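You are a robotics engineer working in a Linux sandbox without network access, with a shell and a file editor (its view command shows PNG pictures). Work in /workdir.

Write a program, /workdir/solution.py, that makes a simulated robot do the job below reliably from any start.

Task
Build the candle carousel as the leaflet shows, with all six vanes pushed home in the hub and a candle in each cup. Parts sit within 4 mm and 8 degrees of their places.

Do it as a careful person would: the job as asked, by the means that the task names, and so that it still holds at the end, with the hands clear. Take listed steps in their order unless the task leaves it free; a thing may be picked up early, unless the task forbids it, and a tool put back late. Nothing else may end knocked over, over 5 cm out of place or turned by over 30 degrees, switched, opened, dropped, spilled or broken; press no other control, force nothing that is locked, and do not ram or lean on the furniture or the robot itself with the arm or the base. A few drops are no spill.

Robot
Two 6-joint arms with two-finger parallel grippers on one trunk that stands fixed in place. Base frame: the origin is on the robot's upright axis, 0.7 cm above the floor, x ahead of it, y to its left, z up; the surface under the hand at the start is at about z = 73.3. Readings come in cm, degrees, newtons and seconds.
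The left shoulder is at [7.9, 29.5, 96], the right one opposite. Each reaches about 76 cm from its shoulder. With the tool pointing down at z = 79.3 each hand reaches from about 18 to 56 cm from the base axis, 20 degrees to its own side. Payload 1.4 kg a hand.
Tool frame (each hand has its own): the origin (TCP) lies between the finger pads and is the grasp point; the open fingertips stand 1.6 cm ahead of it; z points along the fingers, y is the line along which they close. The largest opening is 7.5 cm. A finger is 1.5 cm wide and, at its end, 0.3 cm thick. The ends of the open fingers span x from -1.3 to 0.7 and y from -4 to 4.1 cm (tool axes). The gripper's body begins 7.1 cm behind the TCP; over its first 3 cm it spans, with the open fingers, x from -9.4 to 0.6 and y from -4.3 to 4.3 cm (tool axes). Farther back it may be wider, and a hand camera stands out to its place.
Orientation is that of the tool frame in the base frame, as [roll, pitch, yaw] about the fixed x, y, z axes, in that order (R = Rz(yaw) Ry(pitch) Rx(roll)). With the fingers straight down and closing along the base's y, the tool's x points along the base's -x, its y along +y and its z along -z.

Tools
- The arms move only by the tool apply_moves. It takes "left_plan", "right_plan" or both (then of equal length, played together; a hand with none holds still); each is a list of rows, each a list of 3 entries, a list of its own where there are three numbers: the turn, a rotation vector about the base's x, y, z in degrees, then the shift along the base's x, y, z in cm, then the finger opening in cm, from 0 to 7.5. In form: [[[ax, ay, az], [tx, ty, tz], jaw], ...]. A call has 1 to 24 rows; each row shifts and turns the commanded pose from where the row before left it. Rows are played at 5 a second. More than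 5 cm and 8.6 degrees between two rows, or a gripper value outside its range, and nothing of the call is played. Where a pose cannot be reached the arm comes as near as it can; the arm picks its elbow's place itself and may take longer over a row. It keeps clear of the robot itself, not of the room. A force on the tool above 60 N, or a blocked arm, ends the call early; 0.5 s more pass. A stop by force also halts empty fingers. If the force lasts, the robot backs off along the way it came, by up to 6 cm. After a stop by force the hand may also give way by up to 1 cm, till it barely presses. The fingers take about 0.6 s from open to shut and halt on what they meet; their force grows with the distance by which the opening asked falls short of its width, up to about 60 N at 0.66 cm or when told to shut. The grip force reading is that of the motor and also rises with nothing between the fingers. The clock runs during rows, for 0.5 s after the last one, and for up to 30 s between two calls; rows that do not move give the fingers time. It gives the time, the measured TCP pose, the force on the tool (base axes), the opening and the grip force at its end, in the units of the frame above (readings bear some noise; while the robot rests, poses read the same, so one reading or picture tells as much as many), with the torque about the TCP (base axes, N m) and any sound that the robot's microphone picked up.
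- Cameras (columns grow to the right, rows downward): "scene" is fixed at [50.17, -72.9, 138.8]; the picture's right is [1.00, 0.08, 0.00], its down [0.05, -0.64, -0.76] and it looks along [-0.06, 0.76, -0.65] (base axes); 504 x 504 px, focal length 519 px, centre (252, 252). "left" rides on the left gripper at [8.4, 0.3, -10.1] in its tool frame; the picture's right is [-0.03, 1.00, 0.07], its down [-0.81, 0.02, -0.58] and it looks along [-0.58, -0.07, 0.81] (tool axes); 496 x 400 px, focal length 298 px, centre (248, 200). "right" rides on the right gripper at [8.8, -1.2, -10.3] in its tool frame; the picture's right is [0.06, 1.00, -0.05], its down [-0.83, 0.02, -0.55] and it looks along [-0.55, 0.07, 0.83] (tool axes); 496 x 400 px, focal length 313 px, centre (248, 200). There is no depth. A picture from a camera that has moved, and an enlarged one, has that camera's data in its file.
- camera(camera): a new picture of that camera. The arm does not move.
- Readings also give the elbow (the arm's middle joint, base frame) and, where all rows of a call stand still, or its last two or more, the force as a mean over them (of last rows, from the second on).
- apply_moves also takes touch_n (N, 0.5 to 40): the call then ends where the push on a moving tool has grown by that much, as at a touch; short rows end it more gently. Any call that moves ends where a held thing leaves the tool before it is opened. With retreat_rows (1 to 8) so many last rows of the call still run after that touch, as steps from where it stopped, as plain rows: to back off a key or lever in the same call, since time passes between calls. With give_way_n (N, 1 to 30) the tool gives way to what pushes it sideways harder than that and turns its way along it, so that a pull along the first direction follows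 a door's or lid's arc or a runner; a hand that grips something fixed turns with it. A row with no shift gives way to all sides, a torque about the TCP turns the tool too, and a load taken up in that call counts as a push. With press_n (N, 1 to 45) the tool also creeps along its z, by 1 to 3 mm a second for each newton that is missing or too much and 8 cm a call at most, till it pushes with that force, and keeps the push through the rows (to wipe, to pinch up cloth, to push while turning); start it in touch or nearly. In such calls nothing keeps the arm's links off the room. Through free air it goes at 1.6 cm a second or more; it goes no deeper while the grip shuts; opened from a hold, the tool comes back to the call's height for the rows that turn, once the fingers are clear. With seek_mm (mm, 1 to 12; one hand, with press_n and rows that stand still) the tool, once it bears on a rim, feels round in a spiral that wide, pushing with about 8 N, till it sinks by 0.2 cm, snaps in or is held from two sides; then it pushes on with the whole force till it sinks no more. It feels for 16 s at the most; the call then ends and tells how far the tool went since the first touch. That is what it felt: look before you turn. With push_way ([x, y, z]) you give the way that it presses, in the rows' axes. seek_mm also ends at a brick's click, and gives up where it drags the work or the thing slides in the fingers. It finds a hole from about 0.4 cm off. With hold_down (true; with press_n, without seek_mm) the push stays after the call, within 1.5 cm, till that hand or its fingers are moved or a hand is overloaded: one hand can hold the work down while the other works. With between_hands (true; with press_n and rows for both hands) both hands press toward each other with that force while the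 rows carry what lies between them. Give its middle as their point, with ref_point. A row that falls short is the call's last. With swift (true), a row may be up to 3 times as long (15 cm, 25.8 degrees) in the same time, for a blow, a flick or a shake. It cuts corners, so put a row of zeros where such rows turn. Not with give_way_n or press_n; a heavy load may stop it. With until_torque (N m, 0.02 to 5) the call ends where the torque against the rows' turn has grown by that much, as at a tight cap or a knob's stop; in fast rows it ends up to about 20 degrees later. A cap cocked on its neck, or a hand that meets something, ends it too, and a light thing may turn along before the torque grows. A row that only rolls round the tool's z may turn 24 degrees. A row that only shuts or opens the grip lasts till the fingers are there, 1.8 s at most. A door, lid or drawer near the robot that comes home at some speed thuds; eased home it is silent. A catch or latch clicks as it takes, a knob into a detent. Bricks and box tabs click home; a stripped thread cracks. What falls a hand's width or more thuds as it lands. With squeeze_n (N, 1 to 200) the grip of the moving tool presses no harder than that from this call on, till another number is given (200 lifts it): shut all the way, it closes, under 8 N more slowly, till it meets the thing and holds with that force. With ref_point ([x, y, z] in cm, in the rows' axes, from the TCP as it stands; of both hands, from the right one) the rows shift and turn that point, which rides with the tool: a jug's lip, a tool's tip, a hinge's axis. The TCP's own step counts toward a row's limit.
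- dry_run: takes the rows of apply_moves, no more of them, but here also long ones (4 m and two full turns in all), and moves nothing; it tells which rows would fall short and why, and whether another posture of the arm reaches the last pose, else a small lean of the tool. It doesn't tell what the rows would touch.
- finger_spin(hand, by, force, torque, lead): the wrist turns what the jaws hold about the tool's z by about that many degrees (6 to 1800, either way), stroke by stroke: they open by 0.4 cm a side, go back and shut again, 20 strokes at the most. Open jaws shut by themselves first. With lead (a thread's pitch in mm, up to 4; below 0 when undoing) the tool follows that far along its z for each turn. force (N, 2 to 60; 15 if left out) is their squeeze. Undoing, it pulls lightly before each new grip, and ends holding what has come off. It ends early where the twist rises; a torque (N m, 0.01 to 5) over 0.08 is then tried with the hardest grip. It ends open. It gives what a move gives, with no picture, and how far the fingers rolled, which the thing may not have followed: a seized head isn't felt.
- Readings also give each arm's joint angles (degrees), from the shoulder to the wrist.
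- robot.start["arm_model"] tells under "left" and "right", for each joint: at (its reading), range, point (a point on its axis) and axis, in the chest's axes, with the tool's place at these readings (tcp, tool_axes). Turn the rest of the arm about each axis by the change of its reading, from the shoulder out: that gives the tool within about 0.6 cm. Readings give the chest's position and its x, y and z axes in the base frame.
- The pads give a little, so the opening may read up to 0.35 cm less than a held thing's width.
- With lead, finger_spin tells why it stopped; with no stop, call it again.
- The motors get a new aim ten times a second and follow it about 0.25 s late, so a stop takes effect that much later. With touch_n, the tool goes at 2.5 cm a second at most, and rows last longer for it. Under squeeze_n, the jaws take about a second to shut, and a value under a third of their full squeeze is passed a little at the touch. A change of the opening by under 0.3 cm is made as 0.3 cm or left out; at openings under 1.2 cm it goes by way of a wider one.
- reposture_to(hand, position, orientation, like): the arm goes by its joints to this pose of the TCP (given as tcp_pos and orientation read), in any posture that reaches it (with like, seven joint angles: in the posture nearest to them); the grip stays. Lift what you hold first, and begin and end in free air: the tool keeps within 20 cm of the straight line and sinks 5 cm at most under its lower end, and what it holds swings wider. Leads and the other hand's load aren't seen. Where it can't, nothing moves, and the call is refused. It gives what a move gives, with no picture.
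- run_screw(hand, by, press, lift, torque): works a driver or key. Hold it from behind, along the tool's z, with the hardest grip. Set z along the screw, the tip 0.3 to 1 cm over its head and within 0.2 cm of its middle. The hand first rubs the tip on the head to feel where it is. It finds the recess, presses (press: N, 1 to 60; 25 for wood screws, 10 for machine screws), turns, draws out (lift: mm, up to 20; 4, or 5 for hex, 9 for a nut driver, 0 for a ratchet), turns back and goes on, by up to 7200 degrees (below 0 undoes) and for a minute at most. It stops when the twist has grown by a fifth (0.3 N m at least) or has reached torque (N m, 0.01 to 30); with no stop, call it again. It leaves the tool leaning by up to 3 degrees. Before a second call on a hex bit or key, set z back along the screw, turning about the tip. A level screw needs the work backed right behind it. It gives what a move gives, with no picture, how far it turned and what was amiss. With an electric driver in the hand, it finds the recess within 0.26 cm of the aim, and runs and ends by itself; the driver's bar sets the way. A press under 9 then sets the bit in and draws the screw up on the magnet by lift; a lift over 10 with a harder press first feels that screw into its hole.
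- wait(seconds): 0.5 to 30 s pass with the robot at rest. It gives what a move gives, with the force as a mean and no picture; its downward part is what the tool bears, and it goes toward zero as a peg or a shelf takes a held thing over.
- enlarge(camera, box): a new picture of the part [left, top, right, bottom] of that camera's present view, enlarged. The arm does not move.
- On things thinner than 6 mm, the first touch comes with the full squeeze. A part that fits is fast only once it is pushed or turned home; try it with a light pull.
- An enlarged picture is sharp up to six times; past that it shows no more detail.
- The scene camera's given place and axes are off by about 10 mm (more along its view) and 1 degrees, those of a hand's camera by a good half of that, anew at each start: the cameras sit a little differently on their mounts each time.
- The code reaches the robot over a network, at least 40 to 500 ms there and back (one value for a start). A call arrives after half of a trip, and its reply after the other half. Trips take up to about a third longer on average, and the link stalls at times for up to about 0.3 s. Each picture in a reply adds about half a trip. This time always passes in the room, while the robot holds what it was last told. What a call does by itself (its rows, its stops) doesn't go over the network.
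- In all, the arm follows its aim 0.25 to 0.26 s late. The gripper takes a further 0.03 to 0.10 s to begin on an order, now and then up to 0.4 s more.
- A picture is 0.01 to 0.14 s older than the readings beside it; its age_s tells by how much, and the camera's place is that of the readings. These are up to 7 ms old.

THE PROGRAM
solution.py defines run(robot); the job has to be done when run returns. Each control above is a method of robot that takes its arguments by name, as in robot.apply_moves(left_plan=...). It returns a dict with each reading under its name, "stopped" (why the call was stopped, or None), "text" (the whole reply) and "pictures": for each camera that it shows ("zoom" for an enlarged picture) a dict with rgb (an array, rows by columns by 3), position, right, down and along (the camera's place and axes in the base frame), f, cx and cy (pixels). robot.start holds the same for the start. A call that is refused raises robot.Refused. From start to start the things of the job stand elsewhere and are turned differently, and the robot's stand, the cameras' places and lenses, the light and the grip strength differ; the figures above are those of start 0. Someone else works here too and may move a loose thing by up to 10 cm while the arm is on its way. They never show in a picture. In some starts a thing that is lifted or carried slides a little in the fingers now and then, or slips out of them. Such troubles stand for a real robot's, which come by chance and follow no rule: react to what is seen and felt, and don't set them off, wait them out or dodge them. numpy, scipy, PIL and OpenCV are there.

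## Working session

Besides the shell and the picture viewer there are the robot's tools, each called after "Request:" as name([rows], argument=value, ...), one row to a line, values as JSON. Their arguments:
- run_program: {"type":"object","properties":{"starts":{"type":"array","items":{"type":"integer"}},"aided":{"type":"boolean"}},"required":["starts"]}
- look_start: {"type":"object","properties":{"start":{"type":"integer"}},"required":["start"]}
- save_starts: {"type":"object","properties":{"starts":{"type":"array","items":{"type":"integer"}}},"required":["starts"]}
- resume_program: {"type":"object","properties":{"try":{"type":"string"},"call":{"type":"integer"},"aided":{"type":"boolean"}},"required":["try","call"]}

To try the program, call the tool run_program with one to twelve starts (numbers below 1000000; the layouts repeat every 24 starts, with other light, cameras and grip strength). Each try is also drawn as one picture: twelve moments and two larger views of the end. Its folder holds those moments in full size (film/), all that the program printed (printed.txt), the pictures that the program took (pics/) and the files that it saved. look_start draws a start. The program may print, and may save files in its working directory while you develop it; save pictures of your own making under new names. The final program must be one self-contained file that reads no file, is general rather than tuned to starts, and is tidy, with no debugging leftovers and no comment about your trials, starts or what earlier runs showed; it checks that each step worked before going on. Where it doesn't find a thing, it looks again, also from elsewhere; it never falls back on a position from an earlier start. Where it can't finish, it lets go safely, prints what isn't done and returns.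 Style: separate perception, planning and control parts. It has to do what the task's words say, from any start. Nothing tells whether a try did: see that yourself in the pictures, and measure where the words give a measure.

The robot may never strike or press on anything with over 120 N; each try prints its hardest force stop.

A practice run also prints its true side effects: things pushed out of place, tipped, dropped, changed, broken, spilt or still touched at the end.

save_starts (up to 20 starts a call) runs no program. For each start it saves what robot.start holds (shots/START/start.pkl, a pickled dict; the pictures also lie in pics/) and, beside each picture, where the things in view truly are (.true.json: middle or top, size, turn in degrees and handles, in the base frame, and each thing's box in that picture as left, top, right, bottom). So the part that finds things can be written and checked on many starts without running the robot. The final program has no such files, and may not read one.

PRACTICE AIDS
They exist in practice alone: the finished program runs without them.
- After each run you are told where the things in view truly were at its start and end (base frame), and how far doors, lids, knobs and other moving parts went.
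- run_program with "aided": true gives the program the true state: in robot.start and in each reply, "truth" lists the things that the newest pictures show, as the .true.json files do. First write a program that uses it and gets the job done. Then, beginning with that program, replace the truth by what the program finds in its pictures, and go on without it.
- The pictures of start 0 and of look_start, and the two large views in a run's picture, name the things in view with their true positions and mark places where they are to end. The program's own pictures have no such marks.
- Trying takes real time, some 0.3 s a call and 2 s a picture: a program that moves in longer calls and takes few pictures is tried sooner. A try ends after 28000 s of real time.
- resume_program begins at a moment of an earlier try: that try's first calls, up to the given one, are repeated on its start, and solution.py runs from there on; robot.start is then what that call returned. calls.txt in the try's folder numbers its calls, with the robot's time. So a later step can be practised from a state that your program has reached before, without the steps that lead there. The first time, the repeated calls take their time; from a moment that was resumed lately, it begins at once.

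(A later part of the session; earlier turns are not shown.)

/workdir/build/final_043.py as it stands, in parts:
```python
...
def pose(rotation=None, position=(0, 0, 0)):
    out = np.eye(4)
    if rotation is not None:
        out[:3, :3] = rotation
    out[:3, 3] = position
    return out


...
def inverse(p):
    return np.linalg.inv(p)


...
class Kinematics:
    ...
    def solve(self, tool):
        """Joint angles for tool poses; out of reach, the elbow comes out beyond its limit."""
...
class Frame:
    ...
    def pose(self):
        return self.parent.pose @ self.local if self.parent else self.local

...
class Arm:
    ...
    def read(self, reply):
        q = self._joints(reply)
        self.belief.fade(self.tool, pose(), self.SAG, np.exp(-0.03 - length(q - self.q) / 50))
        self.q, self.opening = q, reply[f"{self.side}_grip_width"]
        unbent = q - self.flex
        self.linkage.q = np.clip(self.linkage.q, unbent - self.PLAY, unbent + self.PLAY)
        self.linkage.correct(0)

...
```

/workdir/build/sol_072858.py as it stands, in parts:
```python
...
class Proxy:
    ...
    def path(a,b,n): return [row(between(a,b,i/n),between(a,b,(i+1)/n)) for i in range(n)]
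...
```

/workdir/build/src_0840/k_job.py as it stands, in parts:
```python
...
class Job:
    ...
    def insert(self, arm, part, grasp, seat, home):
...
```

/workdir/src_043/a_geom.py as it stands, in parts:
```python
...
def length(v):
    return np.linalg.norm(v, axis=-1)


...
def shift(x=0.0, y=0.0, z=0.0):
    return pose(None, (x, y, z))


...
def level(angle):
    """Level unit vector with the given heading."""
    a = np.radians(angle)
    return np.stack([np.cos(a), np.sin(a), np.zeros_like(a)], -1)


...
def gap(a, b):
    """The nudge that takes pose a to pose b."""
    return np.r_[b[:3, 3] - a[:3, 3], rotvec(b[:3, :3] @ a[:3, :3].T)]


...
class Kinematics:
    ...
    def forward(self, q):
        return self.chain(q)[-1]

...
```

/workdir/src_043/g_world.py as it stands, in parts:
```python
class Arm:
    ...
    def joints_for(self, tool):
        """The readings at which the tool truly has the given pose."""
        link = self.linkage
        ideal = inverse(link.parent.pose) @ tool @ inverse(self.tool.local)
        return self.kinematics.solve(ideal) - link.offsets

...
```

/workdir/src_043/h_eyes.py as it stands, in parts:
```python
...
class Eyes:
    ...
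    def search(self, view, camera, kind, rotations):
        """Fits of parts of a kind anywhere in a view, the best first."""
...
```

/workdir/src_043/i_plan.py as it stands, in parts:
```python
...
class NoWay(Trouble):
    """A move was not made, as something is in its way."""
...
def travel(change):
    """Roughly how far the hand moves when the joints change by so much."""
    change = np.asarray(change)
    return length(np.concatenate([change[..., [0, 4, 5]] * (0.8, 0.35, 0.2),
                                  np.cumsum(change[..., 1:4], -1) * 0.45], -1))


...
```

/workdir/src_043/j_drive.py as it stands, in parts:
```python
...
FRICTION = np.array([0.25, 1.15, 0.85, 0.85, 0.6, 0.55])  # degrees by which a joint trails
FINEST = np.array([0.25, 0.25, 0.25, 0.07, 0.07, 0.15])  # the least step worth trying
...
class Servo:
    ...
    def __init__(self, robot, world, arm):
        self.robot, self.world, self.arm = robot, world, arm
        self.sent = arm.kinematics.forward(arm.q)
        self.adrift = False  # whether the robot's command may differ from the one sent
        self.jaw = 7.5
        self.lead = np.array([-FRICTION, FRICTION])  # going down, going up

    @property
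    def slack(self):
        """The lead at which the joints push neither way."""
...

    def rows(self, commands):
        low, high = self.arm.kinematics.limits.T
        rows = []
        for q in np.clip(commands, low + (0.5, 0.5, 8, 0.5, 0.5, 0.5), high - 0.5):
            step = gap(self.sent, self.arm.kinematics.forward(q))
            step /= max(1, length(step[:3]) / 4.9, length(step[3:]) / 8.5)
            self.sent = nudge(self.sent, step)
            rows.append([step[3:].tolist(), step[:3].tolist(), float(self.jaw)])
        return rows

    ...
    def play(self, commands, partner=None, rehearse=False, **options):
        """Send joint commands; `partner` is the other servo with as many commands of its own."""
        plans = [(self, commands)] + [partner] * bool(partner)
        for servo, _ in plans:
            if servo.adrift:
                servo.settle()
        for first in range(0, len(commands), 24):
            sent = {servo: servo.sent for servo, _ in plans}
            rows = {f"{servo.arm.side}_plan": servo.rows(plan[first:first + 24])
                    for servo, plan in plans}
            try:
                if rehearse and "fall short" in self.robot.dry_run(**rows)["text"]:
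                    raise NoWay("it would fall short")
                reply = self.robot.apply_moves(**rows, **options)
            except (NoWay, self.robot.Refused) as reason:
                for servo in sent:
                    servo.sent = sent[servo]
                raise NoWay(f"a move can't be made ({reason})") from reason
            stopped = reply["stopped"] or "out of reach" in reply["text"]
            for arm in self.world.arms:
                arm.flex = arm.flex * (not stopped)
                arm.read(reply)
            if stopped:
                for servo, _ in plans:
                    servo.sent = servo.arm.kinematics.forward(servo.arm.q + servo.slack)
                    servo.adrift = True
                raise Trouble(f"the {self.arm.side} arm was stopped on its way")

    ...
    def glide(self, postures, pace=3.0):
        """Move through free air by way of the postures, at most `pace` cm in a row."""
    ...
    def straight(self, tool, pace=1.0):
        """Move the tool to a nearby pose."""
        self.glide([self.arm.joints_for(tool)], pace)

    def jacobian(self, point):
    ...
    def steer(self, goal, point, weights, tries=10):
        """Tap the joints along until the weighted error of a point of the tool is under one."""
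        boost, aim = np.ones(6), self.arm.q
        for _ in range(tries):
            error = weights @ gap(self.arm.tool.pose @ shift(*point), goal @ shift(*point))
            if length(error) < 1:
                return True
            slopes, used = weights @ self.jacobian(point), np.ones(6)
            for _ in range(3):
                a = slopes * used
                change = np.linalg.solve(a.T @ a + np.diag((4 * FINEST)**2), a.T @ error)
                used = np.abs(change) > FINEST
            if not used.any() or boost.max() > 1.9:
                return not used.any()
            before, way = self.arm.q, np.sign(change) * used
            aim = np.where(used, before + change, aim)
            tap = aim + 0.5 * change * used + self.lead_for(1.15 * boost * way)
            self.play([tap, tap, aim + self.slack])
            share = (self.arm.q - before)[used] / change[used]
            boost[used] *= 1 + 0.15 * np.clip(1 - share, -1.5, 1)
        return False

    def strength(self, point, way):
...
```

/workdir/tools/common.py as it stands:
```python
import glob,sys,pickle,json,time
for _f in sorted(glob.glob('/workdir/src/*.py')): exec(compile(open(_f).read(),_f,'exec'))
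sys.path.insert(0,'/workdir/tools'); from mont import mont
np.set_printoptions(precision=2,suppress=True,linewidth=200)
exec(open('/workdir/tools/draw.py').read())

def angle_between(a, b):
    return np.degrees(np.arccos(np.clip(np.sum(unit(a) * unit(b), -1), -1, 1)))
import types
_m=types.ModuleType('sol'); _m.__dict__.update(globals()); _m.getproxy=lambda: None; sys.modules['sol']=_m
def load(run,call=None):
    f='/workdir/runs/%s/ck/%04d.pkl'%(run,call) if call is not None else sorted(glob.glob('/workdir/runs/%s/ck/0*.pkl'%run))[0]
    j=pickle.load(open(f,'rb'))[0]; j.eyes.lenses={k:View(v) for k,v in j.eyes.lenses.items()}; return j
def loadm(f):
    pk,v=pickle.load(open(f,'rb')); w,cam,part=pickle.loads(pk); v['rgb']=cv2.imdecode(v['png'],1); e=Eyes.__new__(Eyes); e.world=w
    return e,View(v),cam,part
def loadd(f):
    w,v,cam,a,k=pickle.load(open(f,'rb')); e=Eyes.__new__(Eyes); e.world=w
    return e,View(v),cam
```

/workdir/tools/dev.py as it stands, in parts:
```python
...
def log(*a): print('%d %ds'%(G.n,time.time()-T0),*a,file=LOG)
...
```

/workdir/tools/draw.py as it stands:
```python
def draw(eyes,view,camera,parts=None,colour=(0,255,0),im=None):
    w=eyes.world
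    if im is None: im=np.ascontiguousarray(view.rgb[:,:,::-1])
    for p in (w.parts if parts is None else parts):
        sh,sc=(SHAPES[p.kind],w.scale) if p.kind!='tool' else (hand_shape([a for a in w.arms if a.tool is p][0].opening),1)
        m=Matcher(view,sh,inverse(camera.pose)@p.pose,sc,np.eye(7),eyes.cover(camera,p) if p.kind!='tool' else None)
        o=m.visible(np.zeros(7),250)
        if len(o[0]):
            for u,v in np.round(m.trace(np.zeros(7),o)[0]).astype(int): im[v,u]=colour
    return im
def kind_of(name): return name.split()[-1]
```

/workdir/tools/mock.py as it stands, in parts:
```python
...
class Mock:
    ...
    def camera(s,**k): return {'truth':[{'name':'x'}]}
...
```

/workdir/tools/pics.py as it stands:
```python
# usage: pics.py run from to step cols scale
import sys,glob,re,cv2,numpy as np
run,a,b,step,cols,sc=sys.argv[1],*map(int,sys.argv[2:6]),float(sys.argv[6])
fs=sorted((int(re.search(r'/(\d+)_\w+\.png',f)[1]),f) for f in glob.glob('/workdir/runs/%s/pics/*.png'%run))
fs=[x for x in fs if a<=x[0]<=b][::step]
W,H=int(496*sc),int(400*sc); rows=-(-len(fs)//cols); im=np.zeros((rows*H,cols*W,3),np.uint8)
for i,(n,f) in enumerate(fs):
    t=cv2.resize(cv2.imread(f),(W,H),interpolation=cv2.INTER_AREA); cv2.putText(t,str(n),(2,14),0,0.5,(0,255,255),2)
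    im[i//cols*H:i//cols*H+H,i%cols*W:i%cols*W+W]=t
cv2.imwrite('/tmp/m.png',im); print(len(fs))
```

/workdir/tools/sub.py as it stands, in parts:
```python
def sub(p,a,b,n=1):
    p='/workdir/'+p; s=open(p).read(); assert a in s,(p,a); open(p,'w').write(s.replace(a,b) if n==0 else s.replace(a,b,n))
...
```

```bash
cd /workdir && sed -n 120,203p src/a_geom.py; cat exp/res.py; cat tools/mk.sh
```

```text
def pointing(position, yaw=0.0, tilt=0.0):
    """Tool pose with the fingers down, then raised by `tilt` toward the heading `yaw`."""
    return pose(rot(yaw * Z) @ rot((180 - tilt) * Y), position)


class Kinematics:
    """Closed-form kinematics of one arm. Joints: pan, shoulder, elbow, pitch, roll, spin."""

    def __init__(self, model, chest):
        points, axes = np.array(model["point"]), np.array(model["axis"])
        at, limits = np.array(model["at"]), np.array(model["range"])
        wrist = points[5] + axes[5] * ((points[6] - points[5]) @ axes[5])
        forearm = points[4] - points[3]
        outward = np.cross(axes[1], Z)
        self.shoulder = np.r_[points[0, :2], points[1, 2]] + chest
        self.offset = (points[1] - points[0]) @ outward
        self.upper = length(points[3] - points[1])
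        self.fore = length(forearm)
        self.link = length(wrist - points[4])
        self.bend = at[1] + at[3] - np.degrees(np.arctan2(forearm @ outward, forearm[2]))
        self.wrist_in_tool = np.array(model["tool_axes"]) @ (wrist - model["tcp"])
        self.limits = np.array([[-110, 110], limits[1], [self.bend, limits[3, 1]], limits[4],
                                limits[5] - 90, limits[6]])

    def chain(self, q):
        """Shoulder, elbow, forearm's root, pitch joint, wrist, its motor and the tool's pose."""
        q = np.radians(np.asarray(q, float))[..., None]
        out = np.cos(q[..., 0, :]) * X + np.sin(q[..., 0, :]) * Y
        side = np.cross(Z, out)

        def along(angle):
            return np.sin(angle) * out + np.cos(angle) * Z

        shoulder = self.shoulder + self.offset * out
        elbow = shoulder + self.upper * along(q[..., 1, :])
        pitch = elbow + self.fore * along(q[..., 1, :] + q[..., 2, :] - np.radians(self.bend))
        root = pitch - self.fore * np.cos(np.radians(self.bend)) * along(q[..., 1:3, :].sum(-2))
        link = along(q[..., 1:4, :].sum(-2))
        wrist = pitch + self.link * link
        z = np.cos(q[..., 4, :]) * link + np.sin(q[..., 4, :]) * side
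        neutral = np.cross(side, link)
        x = np.cos(q[..., 5, :]) * neutral + np.sin(q[..., 5, :]) * np.cross(z, neutral)
        tool = np.zeros(z.shape[:-1] + (4, 4))
        tool[..., :3, :3] = np.stack([x, np.cross(z, x), z], -1)
        tool[..., :3, 3] = wrist - tool[..., :3, :3] @ self.wrist_in_tool
        tool[..., 3, 3] = 1
        return shoulder, elbow, root, pitch, wrist, wrist - 6.5 * neutral, tool

    def forward(self, q):
        return self.chain(q)[-1]

    def jacobian(self, q, point=(0, 0, 0)):
        """The nudge of a point of the tool for one degree of each joint."""
        here, *others = self.forward(q + np.vstack([np.zeros(6), 0.01 * np.eye(6)])) @ shift(*point)
        return np.array([gap(here, other) for other in others]).T / 0.01

    def solve(self, tool):
        """Joint angles for tool poses; out of reach, the elbow comes out beyond its limit."""
        x, z = tool[..., :3, 0], tool[..., :3, 2]
        wrist = tool[..., :3, 3] + tool[..., :3, :3] @ self.wrist_in_tool - self.shoulder
        pan = heading(wrist)
        out, side = level(pan), level(pan + 90)
        link_angle = np.arctan2(-np.sum(z * out, -1), -z[..., 2]) + np.pi
        link = np.sin(link_angle)[..., None] * out + np.cos(link_angle)[..., None] * Z
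        neutral = np.cross(side, link)
        spin = np.arctan2(np.sum(x * np.cross(z, neutral), -1), np.sum(x * neutral, -1))
        reach = np.sum(wrist * out, -1) - self.offset - self.link * np.sin(link_angle)
        rise = wrist[..., 2] - self.link * np.cos(link_angle)
        cosine = (reach**2 + rise**2 - self.upper**2 - self.fore**2) / (2 * self.upper * self.fore)
        elbow = np.arccos(np.clip(cosine, -1, 1)) - np.sqrt(2 * np.maximum(cosine - 1, 0))
        shoulder = np.arctan2(reach, rise) - np.arctan2(
            self.fore * np.sin(elbow), self.upper + self.fore * np.cos(elbow))
        elbow = elbow + np.radians(self.bend)
        roll = np.arcsin(np.clip(np.sum(z * side, -1), -1, 1))
        return np.degrees(np.stack(
            [np.radians(pan), shoulder, elbow, link_angle - shoulder - elbow, roll, spin], -1))

    def room(self, q):
        """Each joint's distance from its nearer limit."""
        return np.minimum(q - self.limits[:, 0], self.limits[:, 1] - q)


CASES=[('034_start247',1174,2),('034_start259',1246,1),('034_start255',396,1),('034_start255',1329,1),('034_start251',390,1),('034_start240',290,1)]
def experiment(robot):
    t=robot.start['time_s']
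    def when(c): return float(open('/workdir/runs/%s/calls.txt'%c[0]).read().split('\n')[c[1]-1].split()[1])
    run,call,n=min(CASES,key=lambda c:abs(when(c)-t)); print(run,call)
    j=begin(robot,(run,call)); done=0; bad=0
    for _ in range(8):
        try:
            if bad: j.take_stock(bad%3==0)
            j.step(); done+=1; bad=0
            if done>=n: break
        except Trouble as e: print(e); bad+=1
    j.withdraw()
#!/bin/bash
# usage: mk.sh watchdog_seconds experiment.py  -> dev solution.py
cd /workdir; mkdir -p build; f=build/sol_$(date +%H%M%S).py
cat src/*.py tools/dev.py $2 > $f; python -m py_compile $f || exit 1
(echo "WATCH=$1"; cat tools/watchdog.py; cat <<F
import os,sys,types
os.environ['OMP_NUM_THREADS']=os.environ['OPENBLAS_NUM_THREADS']='1'
m=types.ModuleType('sol'); sys.modules['sol']=m
exec(compile($(python -c "print(repr(open('$f').read()))"),'/workdir/$f','exec'),m.__dict__)
run=m.devrun
F
) > solution.py
cp $f build/last.py
```

```bash
cd /workdir && cat > solution.py <<'EOF'
def run(robot):
    s = robot.start
    print(str(s.get("text"))[:900])
    print({k: s[k] for k in ("stopped", "left_joint angles", "left_tcp_pos", "left_ft_force") if k in s})
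EOF
```

```text
(no output)
```

Request:
resume_program(try="044_start755", call=666, aided=true)

```text
start 755: the program ran to its end; ended at 795 s after 0 calls; force stops 1, the hardest at 114 N; side effects: fir hub is still touched; fir stage is still touched; picture: runs/045_start755/film.png
truly, at the start (base frame, cm): carousel turntable middle [53.0, 22.1, 84.7], turned -155.0 degrees; carousel post middle [56.8, 34.9, 83.8], turned 125.0 degrees; carousel post middle [57.0, 29.1, 83.8], turned 124.0 degrees; carousel bridge middle [38.3, 4.9, 76.0], turned 85.0 degrees; vane hub middle [45.2, 16.5, 77.8], turned -154.0 degrees; carousel vane middle [34.2, -16.6, 76.0], turned 129.0 degrees; carousel vane middle [48.7, -18.6, 77.2], turned -88.0 degrees; carousel vane middle [59.4, -13.5, 76.6], turned 15.0 degrees; carousel vane middle [37.2, -36.6, 76.0], turned 179.0 degrees; carousel vane middle [39.5, -25.7, 76.0], turned -4.0 degrees; carousel vane middle [61.2, -32.8, 76.0], turned 31.0 degrees; carousel candle middle [65.2, 17.6, 75.7], turned 100.0 degrees; carousel candle middle [33.1, 41.0, 77.2], turned 60.0 degrees; carousel candle middle [36.0, 33.1, 78.1], turned -71.0 degrees; carousel candle middle [62.2, 24.5, 78.1], turned 40.0 degrees; carousel project board middle [48.2, -0.3, 75.8], turned -88.0 degrees
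truly, at the end (base frame, cm): carousel turntable middle [52.5, -0.2, 86.7], turned 171.0 degrees; carousel post middle [52.5, 6.6, 83.9], turned 90.0 degrees; carousel post middle [52.1, -7.1, 83.9], turned 107.0 degrees; carousel bridge middle [52.7, -0.2, 91.1], turned 88.0 degrees; vane hub middle [48.2, 2.4, 87.0], turned -140.0 degrees; carousel vane middle [34.1, -16.6, 76.0], turned 129.0 degrees; carousel vane middle [48.7, -18.6, 77.2], turned -88.0 degrees; carousel vane middle [59.5, -13.0, 76.0], turned 7.0 degrees; carousel vane middle [61.2, -32.8, 76.0], turned 31.0 degrees; carousel candle middle [46.1, 4.9, 80.0], turned 91.0 degrees; carousel candle middle [57.9, 4.6, 80.0], turned 32.0 degrees; carousel candle middle [57.7, -5.3, 80.0], turned -104.0 degrees; carousel candle middle [45.9, -5.0, 80.0], turned -50.0 degrees; carousel base middle [51.9, -0.2, 77.1], turned -92.0 degrees; carousel project board middle [48.2, -0.3, 75.8], turned -88.0 degrees; carousel leaflet middle [78.0, 6.2, 87.8], turned -86.0 degrees
time_s: 794.6
left_tcp_pos: [46.93, 1.2, 89.51]
left_orientation: [-179.6, 9.7, 152.2]
left_ft_force: [-1.2, 0.7, 2.0]
left_ft_torque: [-0.04, -0.14, -0.01]
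left_grip_width: 1.37
left_grasp_force: 36.0
left_joint angles: [34.8, 66.2, 0.0, 20.9, 83.2, 90.7, 6.8]
left_elbow: [27.49, 15.1, 106.69]
right_tcp_pos: [36.33, -19.45, 111.38]
right_orientation: [-178.1, 34.5, -123.9]
right_ft_force: [0.4, 0.3, 1.0]
right_ft_torque: [-0.01, 0.03, 0.04]
right_grip_width: 7.51
right_grasp_force: 0.1
right_joint angles: [12.8, -0.9, 0.0, 77.0, 76.2, 68.6, -37.4]
right_elbow: [7.51, -29.58, 122.38]
left joints allow a turn about the tool's z of: [130.0, -110.0]
chest position: [0.0, -0.01, 96.0]
chest axes: [[1.0, 0.0, 0.0001], [0.0, 1.0, 0.0], [-0.0001, 0.0, 1.0]]
stops so far: 1, the hardest at 114 N
stopped in row 6 (left hand): the force on the tool passed its limit at 114 N (the readings are from 
{'stopped': 'stopped in row 6 (left hand): the force on the tool passed its limit at 114 N (the readings are from after the stop); the commanded pose is now the measured one', 'left_joint angles': [34.8, 66.2, 0.0, 20.9, 83.2, 90.7, 6.8], 'left_tcp_pos': [46.93, 1.2, 89.51], 'left_ft_force': [-1.2, 0.7, 2.0]}
```

```bash
cd /workdir && cp solution.py exp/probe.py && cp build/final_043.py solution.py && cat > /tmp/t.py <<'EOF'
exec(open('/workdir/tools/common.py').read())
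j=load('034_start240'); L=j.world.arms[0]; K=L.kinematics
print(K.limits, K.bend)
def cam(n,name='zoom'):
    d=json.load(open('/workdir/runs/044_start755/pics/%03d_%s.json'%(n,name))); return pose(np.array([d['right'],d['down'],d['along']]).T,d['position'])
for n in (673,676,680,685,691,695,710,727):
    T=cam(n)@inverse(L.camera.local); print(n,T[:3,3],T[:3,2],K.solve(T))
EOF
python /tmp/t.py; ls shots | head -30
```

```text
[[-110.    110.  ]
 [ -88.    118.  ]
 [  13.77  175.  ]
 [ -88.     88.  ]
 [ -88.     88.  ]
 [-118.    118.  ]] 13.766419886614486
673 [45.69 15.76 86.33] [ 0.5  -0.25 -0.83] [-17.88  18.8  114.01  13.69  -4.77   0.3 ]
676 [45.41 16.07 82.34] [ 0.48 -0.26 -0.84] [-17.11  23.48 117.77   6.11  -6.     0.38]
680 [45.62 16.22 81.01] [ 0.49 -0.24 -0.84] [-17.23  25.44 118.66   2.96  -4.98   0.36]
685 [45.52 16.08 84.55] [ 0.49 -0.26 -0.83] [-17.16  20.65 115.92  10.47  -5.73   0.37]
691 [ 50.24   0.92 103.18] [ 0.48 -0.35 -0.8 ] [-31.88  38.04  46.67  58.7   -2.67  -7.35]
695 [ 51.3   -0.51 102.23] [ 0.45 -0.32 -0.84] [-32.99  61.18   3.88  81.82  -1.3   -7.2 ]
710 [ 51.02  -0.65 102.03] [ 0.43 -0.32 -0.84] [-33.16  62.15   2.21  83.26  -1.68  -7.14]
727 [48.47  0.35 88.75] [ 0.15 -0.15 -0.98] [-33.51  77.42   0.16  90.5   -2.71  -6.43]
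0
1
10
1000
1001
1002
1003
1004
1005
107
11
12
13
131
14
15
16
17
18
19
2
20
21
22
23
24
25
26
27
28
```

```bash
cd /workdir && cat > /tmp/t.py <<'EOF'
exec(open('/workdir/tools/common.py').read())
j=load('034_start240'); L=j.world.arms[0]; K=L.kinematics
q=np.array([-33,53,22,72,-1,-7.]); T=K.forward(q); low,high=K.limits.T
for d in (0,0.3,0.6,1,1.5):
    g=shift(*d*level(-33))@T; s=K.solve(g); c=np.clip(s,low+(0.5,0.5,8,0.5,0.5,0.5),high-0.5); print(d,s,gap(g,K.forward(c)))
EOF
python /tmp/t.py
for r in runs/038_start60[0-9] runs/034_start24[0-9]; do [ -f $r/log.txt ] && echo -n "$r: " && grep -E "candle (pushed|released)" $r/log.txt | sed -E 's/.*candle (pushed ([0-9]+)|released) \[ *([-0-9.e]+) .*\].*\[.*/\2=\3/; s/ .*//' | tr '\n' ' ' && echo; done | cut -c1-260
```

```text
0 [-33.  53.  22.  72.  -1.  -7.] [ 0.  0.  0.  0.  0. -0.]
0.3 [-33.    61.01   5.99  80.01  -1.    -7.  ] [-2.8   1.82 -7.91  8.59 13.23 -0.  ]
0.6 [-33.    64.11  -0.    82.89  -1.    -7.  ] [ -4.25   2.76 -10.64  11.86  18.26  -0.  ]
1 [-33.    66.93  -5.29  85.36  -1.    -7.  ] [ -5.72   3.72 -12.94  14.74  22.69  -0.  ]
1.5 [-33.    69.7  -10.36  87.67  -1.    -7.  ] [ -7.25   4.71 -15.06  17.41  26.81  -0.  ]
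runs/038_start600: 3=0.04 9=0.09 =-0.07 3=-0.12 9=-0.17 =0.13 3=-0.04 9=-0.05 =0.05 3=-0.06 9=-0.07 =0.05 
runs/038_start604: 3=-0.03 9=0.02 =-0.01 3=-0.02 9=-0. =0.16 3=-0.1 9=-0.11 =0.01 3=-0.05 9=-0.06 =0.02 
runs/038_start607: 3=-0.11 9=-0.19 =0. 3=-0.07 9=-0.09 =0.02 3=-0.09 9=-0.11 =0.01 3=-0.05 9=-0.05 =0.02 
runs/034_start240: 3=0.69 9=0.47 14=-0.01 20=-0.04 =0.01 3=0.74 9=0.24 14=-0.09 20=-0.11 =0.09 3=0.53 9=0.4 14=0.07 20=-0.1 =0.05 3=0.74 9=0.51 14=0.08 20=0.07 =0.07 
runs/034_start244: 3=-0.09 9=-0.06 =0.01 3=-0.03 9=-0.06 =-0. 3=-0.16 9=-0.12 =0.02 3=0.02 9=0.02 =0.03 
runs/034_start247: 3=-0.02 9=-0.09 =-0.01 3=-0.07 9=-0.07 =0.02 3=-0.43 9=-0.13 =-0. 3=-0.03 9=-0.04 =-0. 
```

```bash
cd /workdir && grep -n "straight(\|joints_for\|\.glide(\|\.follow(" src/k_job.py src/j_drive.py | cut -c1-170; sed -n '/def start_in/,/def draw_out/p' src/k_job.py | tail -28
```

```text
src/k_job.py:30:            servo.glide(postures)
src/k_job.py:129:            self.make_way(arm, arm.joints_for(planned))
src/k_job.py:130:        self.go(arm, arm.joints_for(goal(5)), grasp.opening, alone)
src/k_job.py:135:        servo.straight(goal(before))
src/k_job.py:139:        servo.straight(goal())
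src/k_job.py:170:            if arm.room(arm.joints_for(arm.tool.pose @ shift(z=-distance))) > 0:
src/k_job.py:172:                    servo.straight(arm.tool.pose @ shift(z=-distance), 1.5)
src/k_job.py:183:        self.servos[arm].straight(lifted)
src/k_job.py:195:        servo.straight(shift(*shove.slide) @ arm.tool.pose, 0.6)
src/k_job.py:198:        servo.straight(shift(*5 * Z - 0.5 * shove.slide) @ arm.tool.pose)
src/k_job.py:207:        self.go(arm, arm.joints_for(shift(z=4) @ tool))
src/k_job.py:208:        self.servos[arm].straight(tool)
src/k_job.py:260:            servo.straight(goal(0.8))
src/k_job.py:270:                servo.glide([arm.q + step * np.eye(6)[joint]], 0.4)
src/k_job.py:306:        self.go(arm, arm.joints_for(shift(*-1.5 * way) @ mouth() @ inverse(part.local)),
src/k_job.py:331:        self.servos[arm].straight(shift(*-distance * seat.direction(world)) @ start)
src/k_job.py:334:            self.servos[arm].straight(start)  # the base hangs on the part, and is set down again
src/k_job.py:391:            self.servos[holder].follow(holder.joints_for(swing @ inverse(hub.local)))
src/k_job.py:433:                servo.glide([q])
src/k_job.py:443:                self.servos[arm].glide([np.r_[pan * arm.outward, parked(arm)[1:]]])
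src/k_job.py:445:                self.servos[arm].glide([parked(arm)])
src/k_job.py:527:        self.go(arm, arm.joints_for(station.standby))
src/k_job.py:610:                        self.servos[arm].straight(shift(z=3) @ arm.tool.pose)
src/j_drive.py:93:        self.follow(path[1:])
src/j_drive.py:107:    def straight(self, tool, pace=1.0):
src/j_drive.py:109:        self.glide([self.arm.joints_for(tool)], pace)
src/j_drive.py:145:        end = self.arm.joints_for(tool) + self.arm.flex + load + self.slack
        mouths = [(lambda: place(world.scale * seat.depth), world.of_kind(seat.host),
                   0.3 * (part.kind == "vane"))]
        if part.kind == "bridge":
            mouths = [(on_shaft, world.of_kind("turntable") + world.of_kind("post"), 0.5),
                      (on_posts, world.of_kind("post"), 2)]
        mouth, guides, _ = mouths[0]
        world.tried.append(home @ inverse(part.local))
        self.go(arm, arm.joints_for(shift(*-1.5 * way) @ mouth() @ inverse(part.local)),
                alone=part.kind != "vane")
        if part.kind != "vane":
            screens = [each for each in (arm.tool, *world.parts) if each not in (part, *guides)]
            spots = mouth()[:3, 3], part.pose[:3, 3]
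            aside = (-35, -70, 0)[seat.attempts % 3]
            self.watch_carousel(world.other(arm), home[2, 3], aside, spots, screens)
        seat.attempts += 1
        self.jostled(part, 2)
        self.nudged(0.7, guides)
        self.observe(arm, part, guides)
        try:
            for mouth, guides, twist in mouths:
                self.enter(arm, part, mouth, way, guides, twist)
        except Trouble:
            guides[0].astray = True
            self.draw_out(arm, part, seat)
            raise
        seat.part = part

    def draw_out(self, arm, part, seat):
```

```bash
cd /workdir && cat > /tmp/t.py <<'EOF'
import glob,re,numpy as np,collections
np.set_printoptions(precision=1,suppress=True,linewidth=200)
S=collections.defaultdict(list)
for f in sorted(glob.glob('/workdir/runs/03[3-8]_*/log.txt')):
    q=None
    for l in open(f):
        m=re.search(r'glide \w+ \d+ \[.*?\] q \[(.*?)\]',l)
        if m: q=np.array(m[1].split(),float)
        m=re.search(r'\* (\w+) (at 0.25|grasping|swung)',l)
        if m and q is not None: S[m[1]+' '+m[2]].append(q)
for k,v in S.items():
    v=np.array(v); print(k,len(v),'elbow',np.sort(v[:,2])[:10],np.median(v[:,2]),'pitch',np.sort(abs(v[:,3]))[-6:],'spin',np.sort(abs(v[:,5]))[-4:])
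EOF
python /tmp/t.py; cat exp/m1.py; sed -n 1,125p tools/dev.py | cut -c1-190
```

```text
tool grasping 975 elbow [38. 40. 45. 45. 46. 46. 46. 47. 47. 47.] 102.0 pitch [68. 69. 70. 70. 75. 76.] spin [111. 112. 112. 113.]
turntable at 0.25 36 elbow [49. 49. 52. 54. 56. 56. 56. 57. 58. 58.] 62.0 pitch [59. 61. 62. 62. 62. 63.] spin [ 8.  8.  8. 13.]
candle at 0.25 163 elbow [28. 28. 28. 29. 32. 34. 35. 36. 37. 40.] 58.0 pitch [68. 69. 69. 69. 72. 75.] spin [ 80.  82. 102. 116.]
post at 0.25 73 elbow [42. 47. 48. 49. 50. 50. 51. 52. 52. 53.] 68.0 pitch [60. 61. 62. 64. 65. 68.] spin [ 46.  94. 116. 116.]
bridge at 0.25 72 elbow [42. 46. 47. 49. 50. 50. 52. 52. 52. 52.] 67.5 pitch [74. 74. 74. 74. 74. 76.] spin [ 92.  92. 106. 106.]
hub at 0.25 51 elbow [32. 42. 43. 44. 44. 45. 46. 48. 48. 48.] 55.0 pitch [72. 72. 73. 73. 75. 75.] spin [ 9. 15. 28. 29.]
hub swung 205 elbow [72. 76. 77. 77. 77. 78. 78. 79. 79. 80.] 96.0 pitch [18. 20. 20. 22. 22. 23.] spin [41. 42. 42. 43.]
vane at 0.25 212 elbow [78. 93. 93. 94. 94. 94. 94. 96. 96. 98.] 116.0 pitch [73. 73. 82. 83. 87. 87.] spin [109. 110. 114. 115.]
def experiment(robot):
    r,n=os.environ['CK'].split('/'); n=int(n) if n else int(sorted(os.listdir('/workdir/runs/%s/ck'%r))[0][:4]); whole(robot,(r,n))
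# dev harness: exec'd after the sources inside module 'sol'
import pickle, time, os, sys, traceback
np.set_printoptions(precision=2,suppress=True,linewidth=220)
def angle_between(a, b):
    return np.degrees(np.arccos(np.clip(np.sum(unit(a) * unit(b), -1), -1, 1)))
def draw(eyes,view,camera,parts=None,colour=(0,255,0),im=None):
    w=eyes.world
    if im is None: im=np.ascontiguousarray(view.rgb[:,:,::-1])
    for p in (w.parts if parts is None else parts):
        sh,sc=(SHAPES[p.kind],w.scale) if p.kind!='tool' else (hand_shape([a for a in w.arms if a.tool is p][0].opening),1)
        m=Matcher(view,sh,inverse(camera.pose)@p.pose,sc,np.eye(7),eyes.cover(camera,p) if p.kind!='tool' else None)
        o=m.visible(np.zeros(7),250)
        if len(o[0]):
            for u,v in np.round(m.trace(np.zeros(7),o)[0]).astype(int): im[v,u]=colour
    return im
def kind_of(name): return name.split()[-1]

LOG=open('log.txt','w',buffering=1); T0=time.time(); os.makedirs('o',exist_ok=True); os.makedirs('ck',exist_ok=True)
class G: credits=[]; dump=0.62; fit=None; n=0; truth=None; last=None; view=None; job=None; wait=0; saved=0; width={}; mock=None
def log(*a): print('%d %ds'%(G.n,time.time()-T0),*a,file=LOG)
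class Proxy:
    def __init__(s,r): s.__dict__['r']=r
    def __reduce__(s): return (getproxy,())
    def __getattr__(s,k):
        v=getattr(s.r,k)
        if k in('start','Refused'): return v
        def f(**kw):
            t=time.time(); r=v(**kw); G.n+=1; G.wait+=time.time()-t
            if r.get('truth'):
                G.truth=[t for t in G.truth or [] if not any(u['name']==t['name'] and length(np.subtract(u['centre'],t['centre']))<1 for u in r['truth'])]+r['truth']
            if k=='dry_run' and 'short' in r['text']: log('  TEXT dry',r['text'])
            if k=='apply_moves':
                G.last=r
                extra=[l for l in r['text'].split('\n') if l and not l.startswith(('time','left_','right_','chest','left joints','right joints','stops so far'))]
                if extra or r['stopped']: log('  TEXT',r['stopped'],extra)
            return r
        return f
def getproxy(): return G.proxy
def hook(cls,name):
    def deco(f):
        old=getattr(cls,name) if isinstance(cls,type) else cls[name]
        new=lambda *a,**k: f(old,*a,**k)
        setattr(cls,name,new) if isinstance(cls,type) else cls.__setitem__(name,new)
    return deco
def flush():
    if G.view: cv2.imwrite('o/%04d_%s.jpg'%tuple(G.view[:2]),G.view[3],[1,88]); G.view=None
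@hook(Matcher,'best')
def _(old,s,*a,**k):
    G.fit=old(s,*a,**k); G.prior=s.relative; G.credits=G.credits[-9:]+[round(float(G.fit.credit),2) if G.fit else 0]; return G.fit
@hook(Eyes,'match')
def _(old,s,view,cam,part,*a,**k):
    pk=None if G.mock else pickle.dumps((s.world,cam,part)); G.fit=None
    r=old(s,view,cam,part,*a,**k); f=G.fit
    if f and f.support>=25 and (f.merit<G.dump and (part.kind=='tool' or f.relative[2,3]<30)): pickle.dump((pk,dict(png=cv2.imencode('.png',view.rgb)[1],f=view.f,cx=view.centre[0]+.5,cy=view
    if not G.view or G.view[2] is not view: flush(); G.view=[G.n,cam.kind,view,np.ascontiguousarray(view.rgb[:,:,::-1])]
    draw(s,view,cam,[part],(0,255,0) if r else (255,0,255),G.view[3])
    if f: log('    see',cam.kind,part.kind,r,'q%.2f n%d s%.0f'%(f.quality,f.support,f.surprise),gap(G.prior,f.relative))
    return r
@hook(Eyes,'discover')
def _(old,s,view,cam,*a,**k):
    pickle.dump((s.world,dict(rgb=view.rgb,f=view.f,cx=view.centre[0]+.5,cy=view.centre[1]+.5),cam,a,k),open('ck/disc%04d.pkl'%G.n,'wb'))
    r=old(s,view,cam,*a,**k); log('discover',cam.kind,len(s.world.parts),'missing',[k for k in LOOKS for _ in range(LOOKS[k].count-len(s.world.of_kind(k)))]); return r
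@hook(Eyes,'locate_camera')
def _(old,s,arm,views):
    m=arm.camera.local; r=old(s,arm,views); log('mount',arm.side,gap(m,arm.camera.local),'q%.2f'%G.fit.quality); return r
@hook(Servo,'steer')
def _(old,s,goal,point,w,*a,**k):
    e=lambda: gap(s.arm.tool.pose@shift(*point),goal@shift(*point)); e0=e(); n=G.n; r=old(s,goal,point,w,*a,**k)
    log('   steer',G.n-n,r,'%.1f->%.1f'%(length(w@e0),length(w@e())),e()); return r
@hook(Servo,'glide')
def _(old,s,qs,*a,**k):
    r=old(s,qs,*a,**k); log('   glide',s.arm.side,len(qs),s.arm.tool.pose[:3,3],'q',s.arm.q.round(),'err',qs[-1]-s.arm.q); return r
@hook(Servo,'settle')
def _(old,s):
    q=s.arm.q; old(s); log('   SETTLE',s.arm.side,'adrift' if s.adrift else 'ok',s.arm.q-q)
@hook(Servo,'grip')
def _(old,s,o,**k):
    r=old(s,o,**k); log('   grip',round(o,2),s.arm.opening,G.last[s.arm.side+'_grasp_force']); return r
@hook(Hands,'close_on')
def _(old,s,arm,part,g,*a,**k):
    G.width[arm]=g.width; T=part.pose@g.local; log(' TAKE',arm.side,part.kind,s.world.middle(part),'cost %.1f'%g.cost,'tilt %.0f'%angle_between(T[:3,2],-Z),'yaw %.0f'%(heading(T[:3,1])-90),n
@hook(globals(),'plan_fetch')
def _(old,*a):
    t=time.time(); r=old(*a); log(' PLAN %.1f'%r.cost,r.arm.side,'relay',r.relay and r.relay.hold.spot,('S'+r.part.kind[0])*r.staged+'%.1fs'%(time.time()-t)) if r else log(' PLAN none'); ret
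@hook(Eyes,'regain')
def _(old,s,view,cam,part,*a,**k):
    f=G.fit; p=part.pose; r=old(s,view,cam,part,*a,**k); log('    regain',cam.kind,part.kind,r,'from %.2f'%f.merit if f else '',gap(p,part.pose) if r else ''); G.fit=G.fit if r else f; retur
@hook(Eyes,'vet')
def _(old,s,cam,part):
    G.fit=None; r=old(s,cam,part); log('    vet',cam.kind,part.kind,part in s.world.parts,'lying'*bool(abs(part.pose[2,2])<.5),G.credits[-2:]); return r
@hook(World,'forget')
def _(old,s,part):
    log('  FORGET',part.kind,s.middle(part)); return old(s,part)
@hook(Job,'step')
def _(old,s):
    seat=s.next_seat(); checkpoint(s,'before '+(seat.kind if seat else 'end'))
    try: return old(s)
    except Trouble as t: log('TROUBLE',t,[f.name for f in traceback.extract_tb(t.__traceback__) if f.name!='_']); raise
@hook(Job,'take_stock')
def _(old,s,thorough):
    checkpoint(s,'stock')
    try: return old(s,thorough)
    except Trouble as t: log('TROUBLE',t,[f.name for f in traceback.extract_tb(t.__traceback__) if f.name!='_']); raise
def whole(robot,resume=None,stock=False):
    j=begin(robot,resume)
    if not resume: j.wake(); j.survey(); truth_check(j)
    if stock: j.take_stock(False)
    j.build(); j.withdraw(); u=[s.kind for s in j.seats if not s.done]; log('RESULT',u or 'built'); print(u or 'built')
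def report(s,what,part,h):
    log('  *',part.kind,what,gap(h,part.pose),'base',s.world.base.local[:2,3],'F',G.last['left_ft_force'],G.last['right_ft_force'])
Hands.report=report
Eyes.report=lambda s,m: log('  SOCKETS',np.array(m)-m[0])
World.shoves=0; Frame.astray=False; Servo.adrift=False; Arm.flex=np.zeros(6); Arm.grasp=None; Job.vane_force=8; Job.straightenings=0
def checkpoint(job,tag,extra=None):
    if G.mock: return log('CHECKPOINT',tag)
    for e in job.eyes.lenses.values(): e.__dict__.pop('halved',None)
    lenses=job.eyes.lenses; job.eyes.lenses={k:dict(rgb=v.rgb,f=v.f,cx=v.centre[0]+.5,cy=v.centre[1]+.5) for k,v in lenses.items()}
    pickle.dump((job,extra),open('ck/%04d.pkl'%G.n,'wb')); job.eyes.lenses=lenses; log('CHECKPOINT',tag,'scale %.4f'%job.world.scale)
def truth_check(job):
    out=[]
    for p in job.world.parts:
        c=[np.array(x['centre'])-job.world.middle(p) for x in G.truth or [] if kind_of(x['name'])==p.kind]
        if c: out.append('%s%s'%(p.kind[:2],min(c,key=length).round(1)))
    log('truth-est',' '.join(out))
def begin(robot,resume=None):
```

```bash
cd /workdir && cat > /tmp/t.py <<'EOF'
import glob,re,numpy as np,collections
np.set_printoptions(precision=2,suppress=True,linewidth=200)
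S=collections.defaultdict(list)
for f in sorted(glob.glob('/workdir/runs/03[3-8]_*/log.txt')):
    seq=[]
    for l in open(f):
        m=re.search(r'\* (\w+) pushed (\d+) \[ *([-\d.e]+)',l)
        if m: seq.append((int(m[2]),float(m[3])))
        m=re.search(r'\* (\w+) released \[(.*?)\]',l)
        if m:
            e=np.array(m[2].split(),float)
            if seq: S[m[1],seq[-1][0]].append(e[0])
            if m[1]!='vane' and e[0]>0.17: print(f[14:26],l.split()[0],m[1],seq,e)
            seq=[]
for k,v in sorted(S.items()):
    if k[0]!='vane': print(k,len(v),np.percentile(v,[5,50,95]))
EOF
python /tmp/t.py; n=$(ls runs/044_start752/pics/*.png | sed -E 's/.*\/([0-9]+)_.*/\1/' | sort -n | tail -1); echo $n; python tools/pics.py 044_start752 $((n-14)) $n 1 4 0.7
```

```text
033_start2/l 651 bridge [(3, 1.05), (9, 0.91), (14, 0.85), (20, 0.74), (28, 0.72)] [0.8  0.08 5.22]
('bridge', 9) 31 [-0.05  0.02  0.04]
('bridge', 20) 1 [-0.01 -0.01 -0.01]
('bridge', 28) 3 [-0.09  0.04  0.72]
('candle', 9) 113 [-0.04  0.01  0.06]
('candle', 14) 20 [-0.04  0.01  0.04]
('candle', 20) 7 [-0.02  0.06  0.09]
('candle', 28) 1 [0.01 0.01 0.01]
('hub', 9) 33 [-0.07  0.    0.04]
('post', 9) 67 [-0.04 -0.01  0.02]
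('post', 20) 1 [0.05 0.05 0.05]
('turntable', 9) 36 [-0.01  0.    0.02]
1724
15
```

View /tmp/m.png

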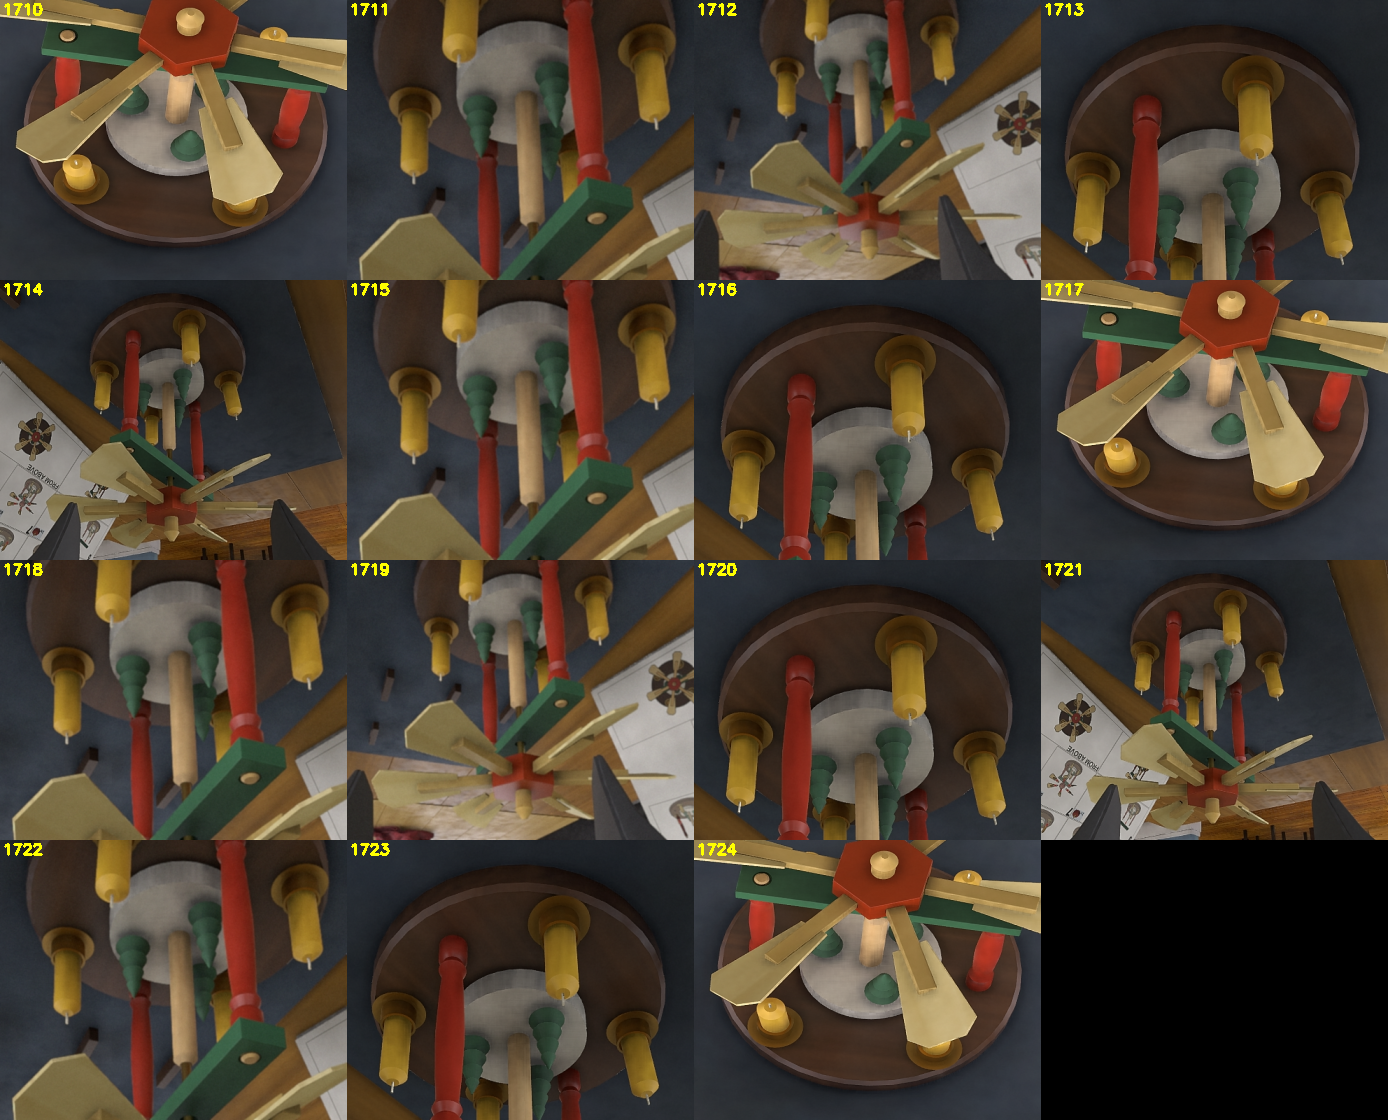

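```bash
cd /workdir && diff -rq src src_043; cat > /tmp/e.py <<'EOF'
import sys; sys.path.insert(0,'/workdir/tools')
from sub import *
f='src/j_drive.py'
sub(f,'''        self.lead = np.array([-FRICTION, FRICTION])  # going down, going up
''','''        self.lead = np.array([-FRICTION, FRICTION])  # going down, going up
        low, high = arm.kinematics.limits.T
        self.range = low + (0.5, 0.5, 8, 0.5, 0.5, 0.5), high - 0.5
''')
sub(f,'''    def rows(self, commands):
        low, high = self.arm.kinematics.limits.T
        rows = []
        for q in np.clip(commands, low + (0.5, 0.5, 8, 0.5, 0.5, 0.5), high - 0.5):
''','''    def overreach(self, q):
        """By how much more than now each joint would be out of its range at some postures.
        A big joint that is cut back to its range by itself throws the hand far off."""
        then, now = (np.abs(each - np.clip(each, *self.range)) for each in (q, self.arm.q))
        return then - now

    def rows(self, commands):
        rows = []
        for q in np.clip(commands, *self.range):
''')
sub(f,'''        for servo, _ in plans:
            if servo.adrift:
''','''        for servo, plan in plans:
            if servo.overreach(plan)[:, :3].max() > 3:
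                raise NoWay(f"the {servo.arm.side} arm does not reach")
            if servo.adrift:
''')
sub(f,'''        """Move the tool to a nearby pose."""
        self.glide([self.arm.joints_for(tool)], pace)
''','''        """Move the tool to a nearby pose, or as far toward it as the arm reaches."""
        way = np.linspace(self.arm.q, self.arm.joints_for(tool), 50)
        self.glide(way[np.all(self.overreach(way) < (0.5, 0.5, 0.5, 5, 5, 5), 1)][-1:], pace)
''')
sub(f,'''                used = np.abs(change) > FINEST
            if not used.any() or boost.max() > 1.9:
                return not used.any()
''','''                change /= max(1, travel(change) / 5)
                used = (np.abs(change) > FINEST) & (self.overreach(self.arm.q + change) < 1)
            if not used.any() or boost.max() > 1.9:
                return
''')
sub(f,'''            if length(error) < 1:
                return True
''','''            if length(error) < 1:
                return
''')
sub(f,'''            boost[used] *= 1 + 0.15 * np.clip(1 - share, -1.5, 1)
        return False
''','''            boost[used] *= 1 + 0.15 * np.clip(1 - share, -1.5, 1)
''')
EOF
grep -n "steer(" src/*.py; python /tmp/e.py; diff src/j_drive.py src_043/j_drive.py | head -70
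```

```text
src/j_drive.py:114:    def steer(self, goal, point, weights, tries=10):
src/k_job.py:137:        servo.steer(goal(before), grasp.pinch, weights / max(grasp.play, 1.5)
src/k_job.py:140:        servo.steer(goal(), grasp.pinch, weights)
src/k_job.py:142:        servo.steer(goal(), grasp.pinch, weights)
src/k_job.py:261:            servo.steer(goal(0.7), part.local[:3, 3], np.diag([3, 3, 3, 1, 1, 0.5]))
src/k_job.py:268:                servo.steer(goal(0), part.local[:3, 3], block_diag(18 * across, turning))
src/k_job.py:563:            self.servos[arm].steer(upright @ inverse(hub.local), hub.local[:3, 3],
25,26d24
<         low, high = arm.kinematics.limits.T
<         self.range = low + (0.5, 0.5, 8, 0.5, 0.5, 0.5), high - 0.5
36,41d33
<     def overreach(self, q):
<         """By how much more than now each joint would be out of its range at some postures.
<         A big joint that is cut back to its range by itself throws the hand far off."""
<         then, now = (np.abs(each - np.clip(each, *self.range)) for each in (q, self.arm.q))
<         return then - now
< 
42a35
>         low, high = self.arm.kinematics.limits.T
44c37
<         for q in np.clip(commands, *self.range):
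---
>         for q in np.clip(commands, low + (0.5, 0.5, 8, 0.5, 0.5, 0.5), high - 0.5):
64,66c57
<         for servo, plan in plans:
<             if servo.overreach(plan)[:, :3].max() > 3:
<                 raise NoWay(f"the {servo.arm.side} arm does not reach")
---
>         for servo, _ in plans:
117,119c108,109
<         """Move the tool to a nearby pose, or as far toward it as the arm reaches."""
<         way = np.linspace(self.arm.q, self.arm.joints_for(tool), 50)
<         self.glide(way[np.all(self.overreach(way) < (0.5, 0.5, 0.5, 5, 5, 5), 1)][-1:], pace)
---
>         """Move the tool to a nearby pose."""
>         self.glide([self.arm.joints_for(tool)], pace)
130c120
<                 return
---
>                 return True
135,136c125
<                 change /= max(1, travel(change) / 5)
<                 used = (np.abs(change) > FINEST) & (self.overreach(self.arm.q + change) < 1)
---
>                 used = np.abs(change) > FINEST
138c127
<                 return
---
>                 return not used.any()
144a134
>         return False
```

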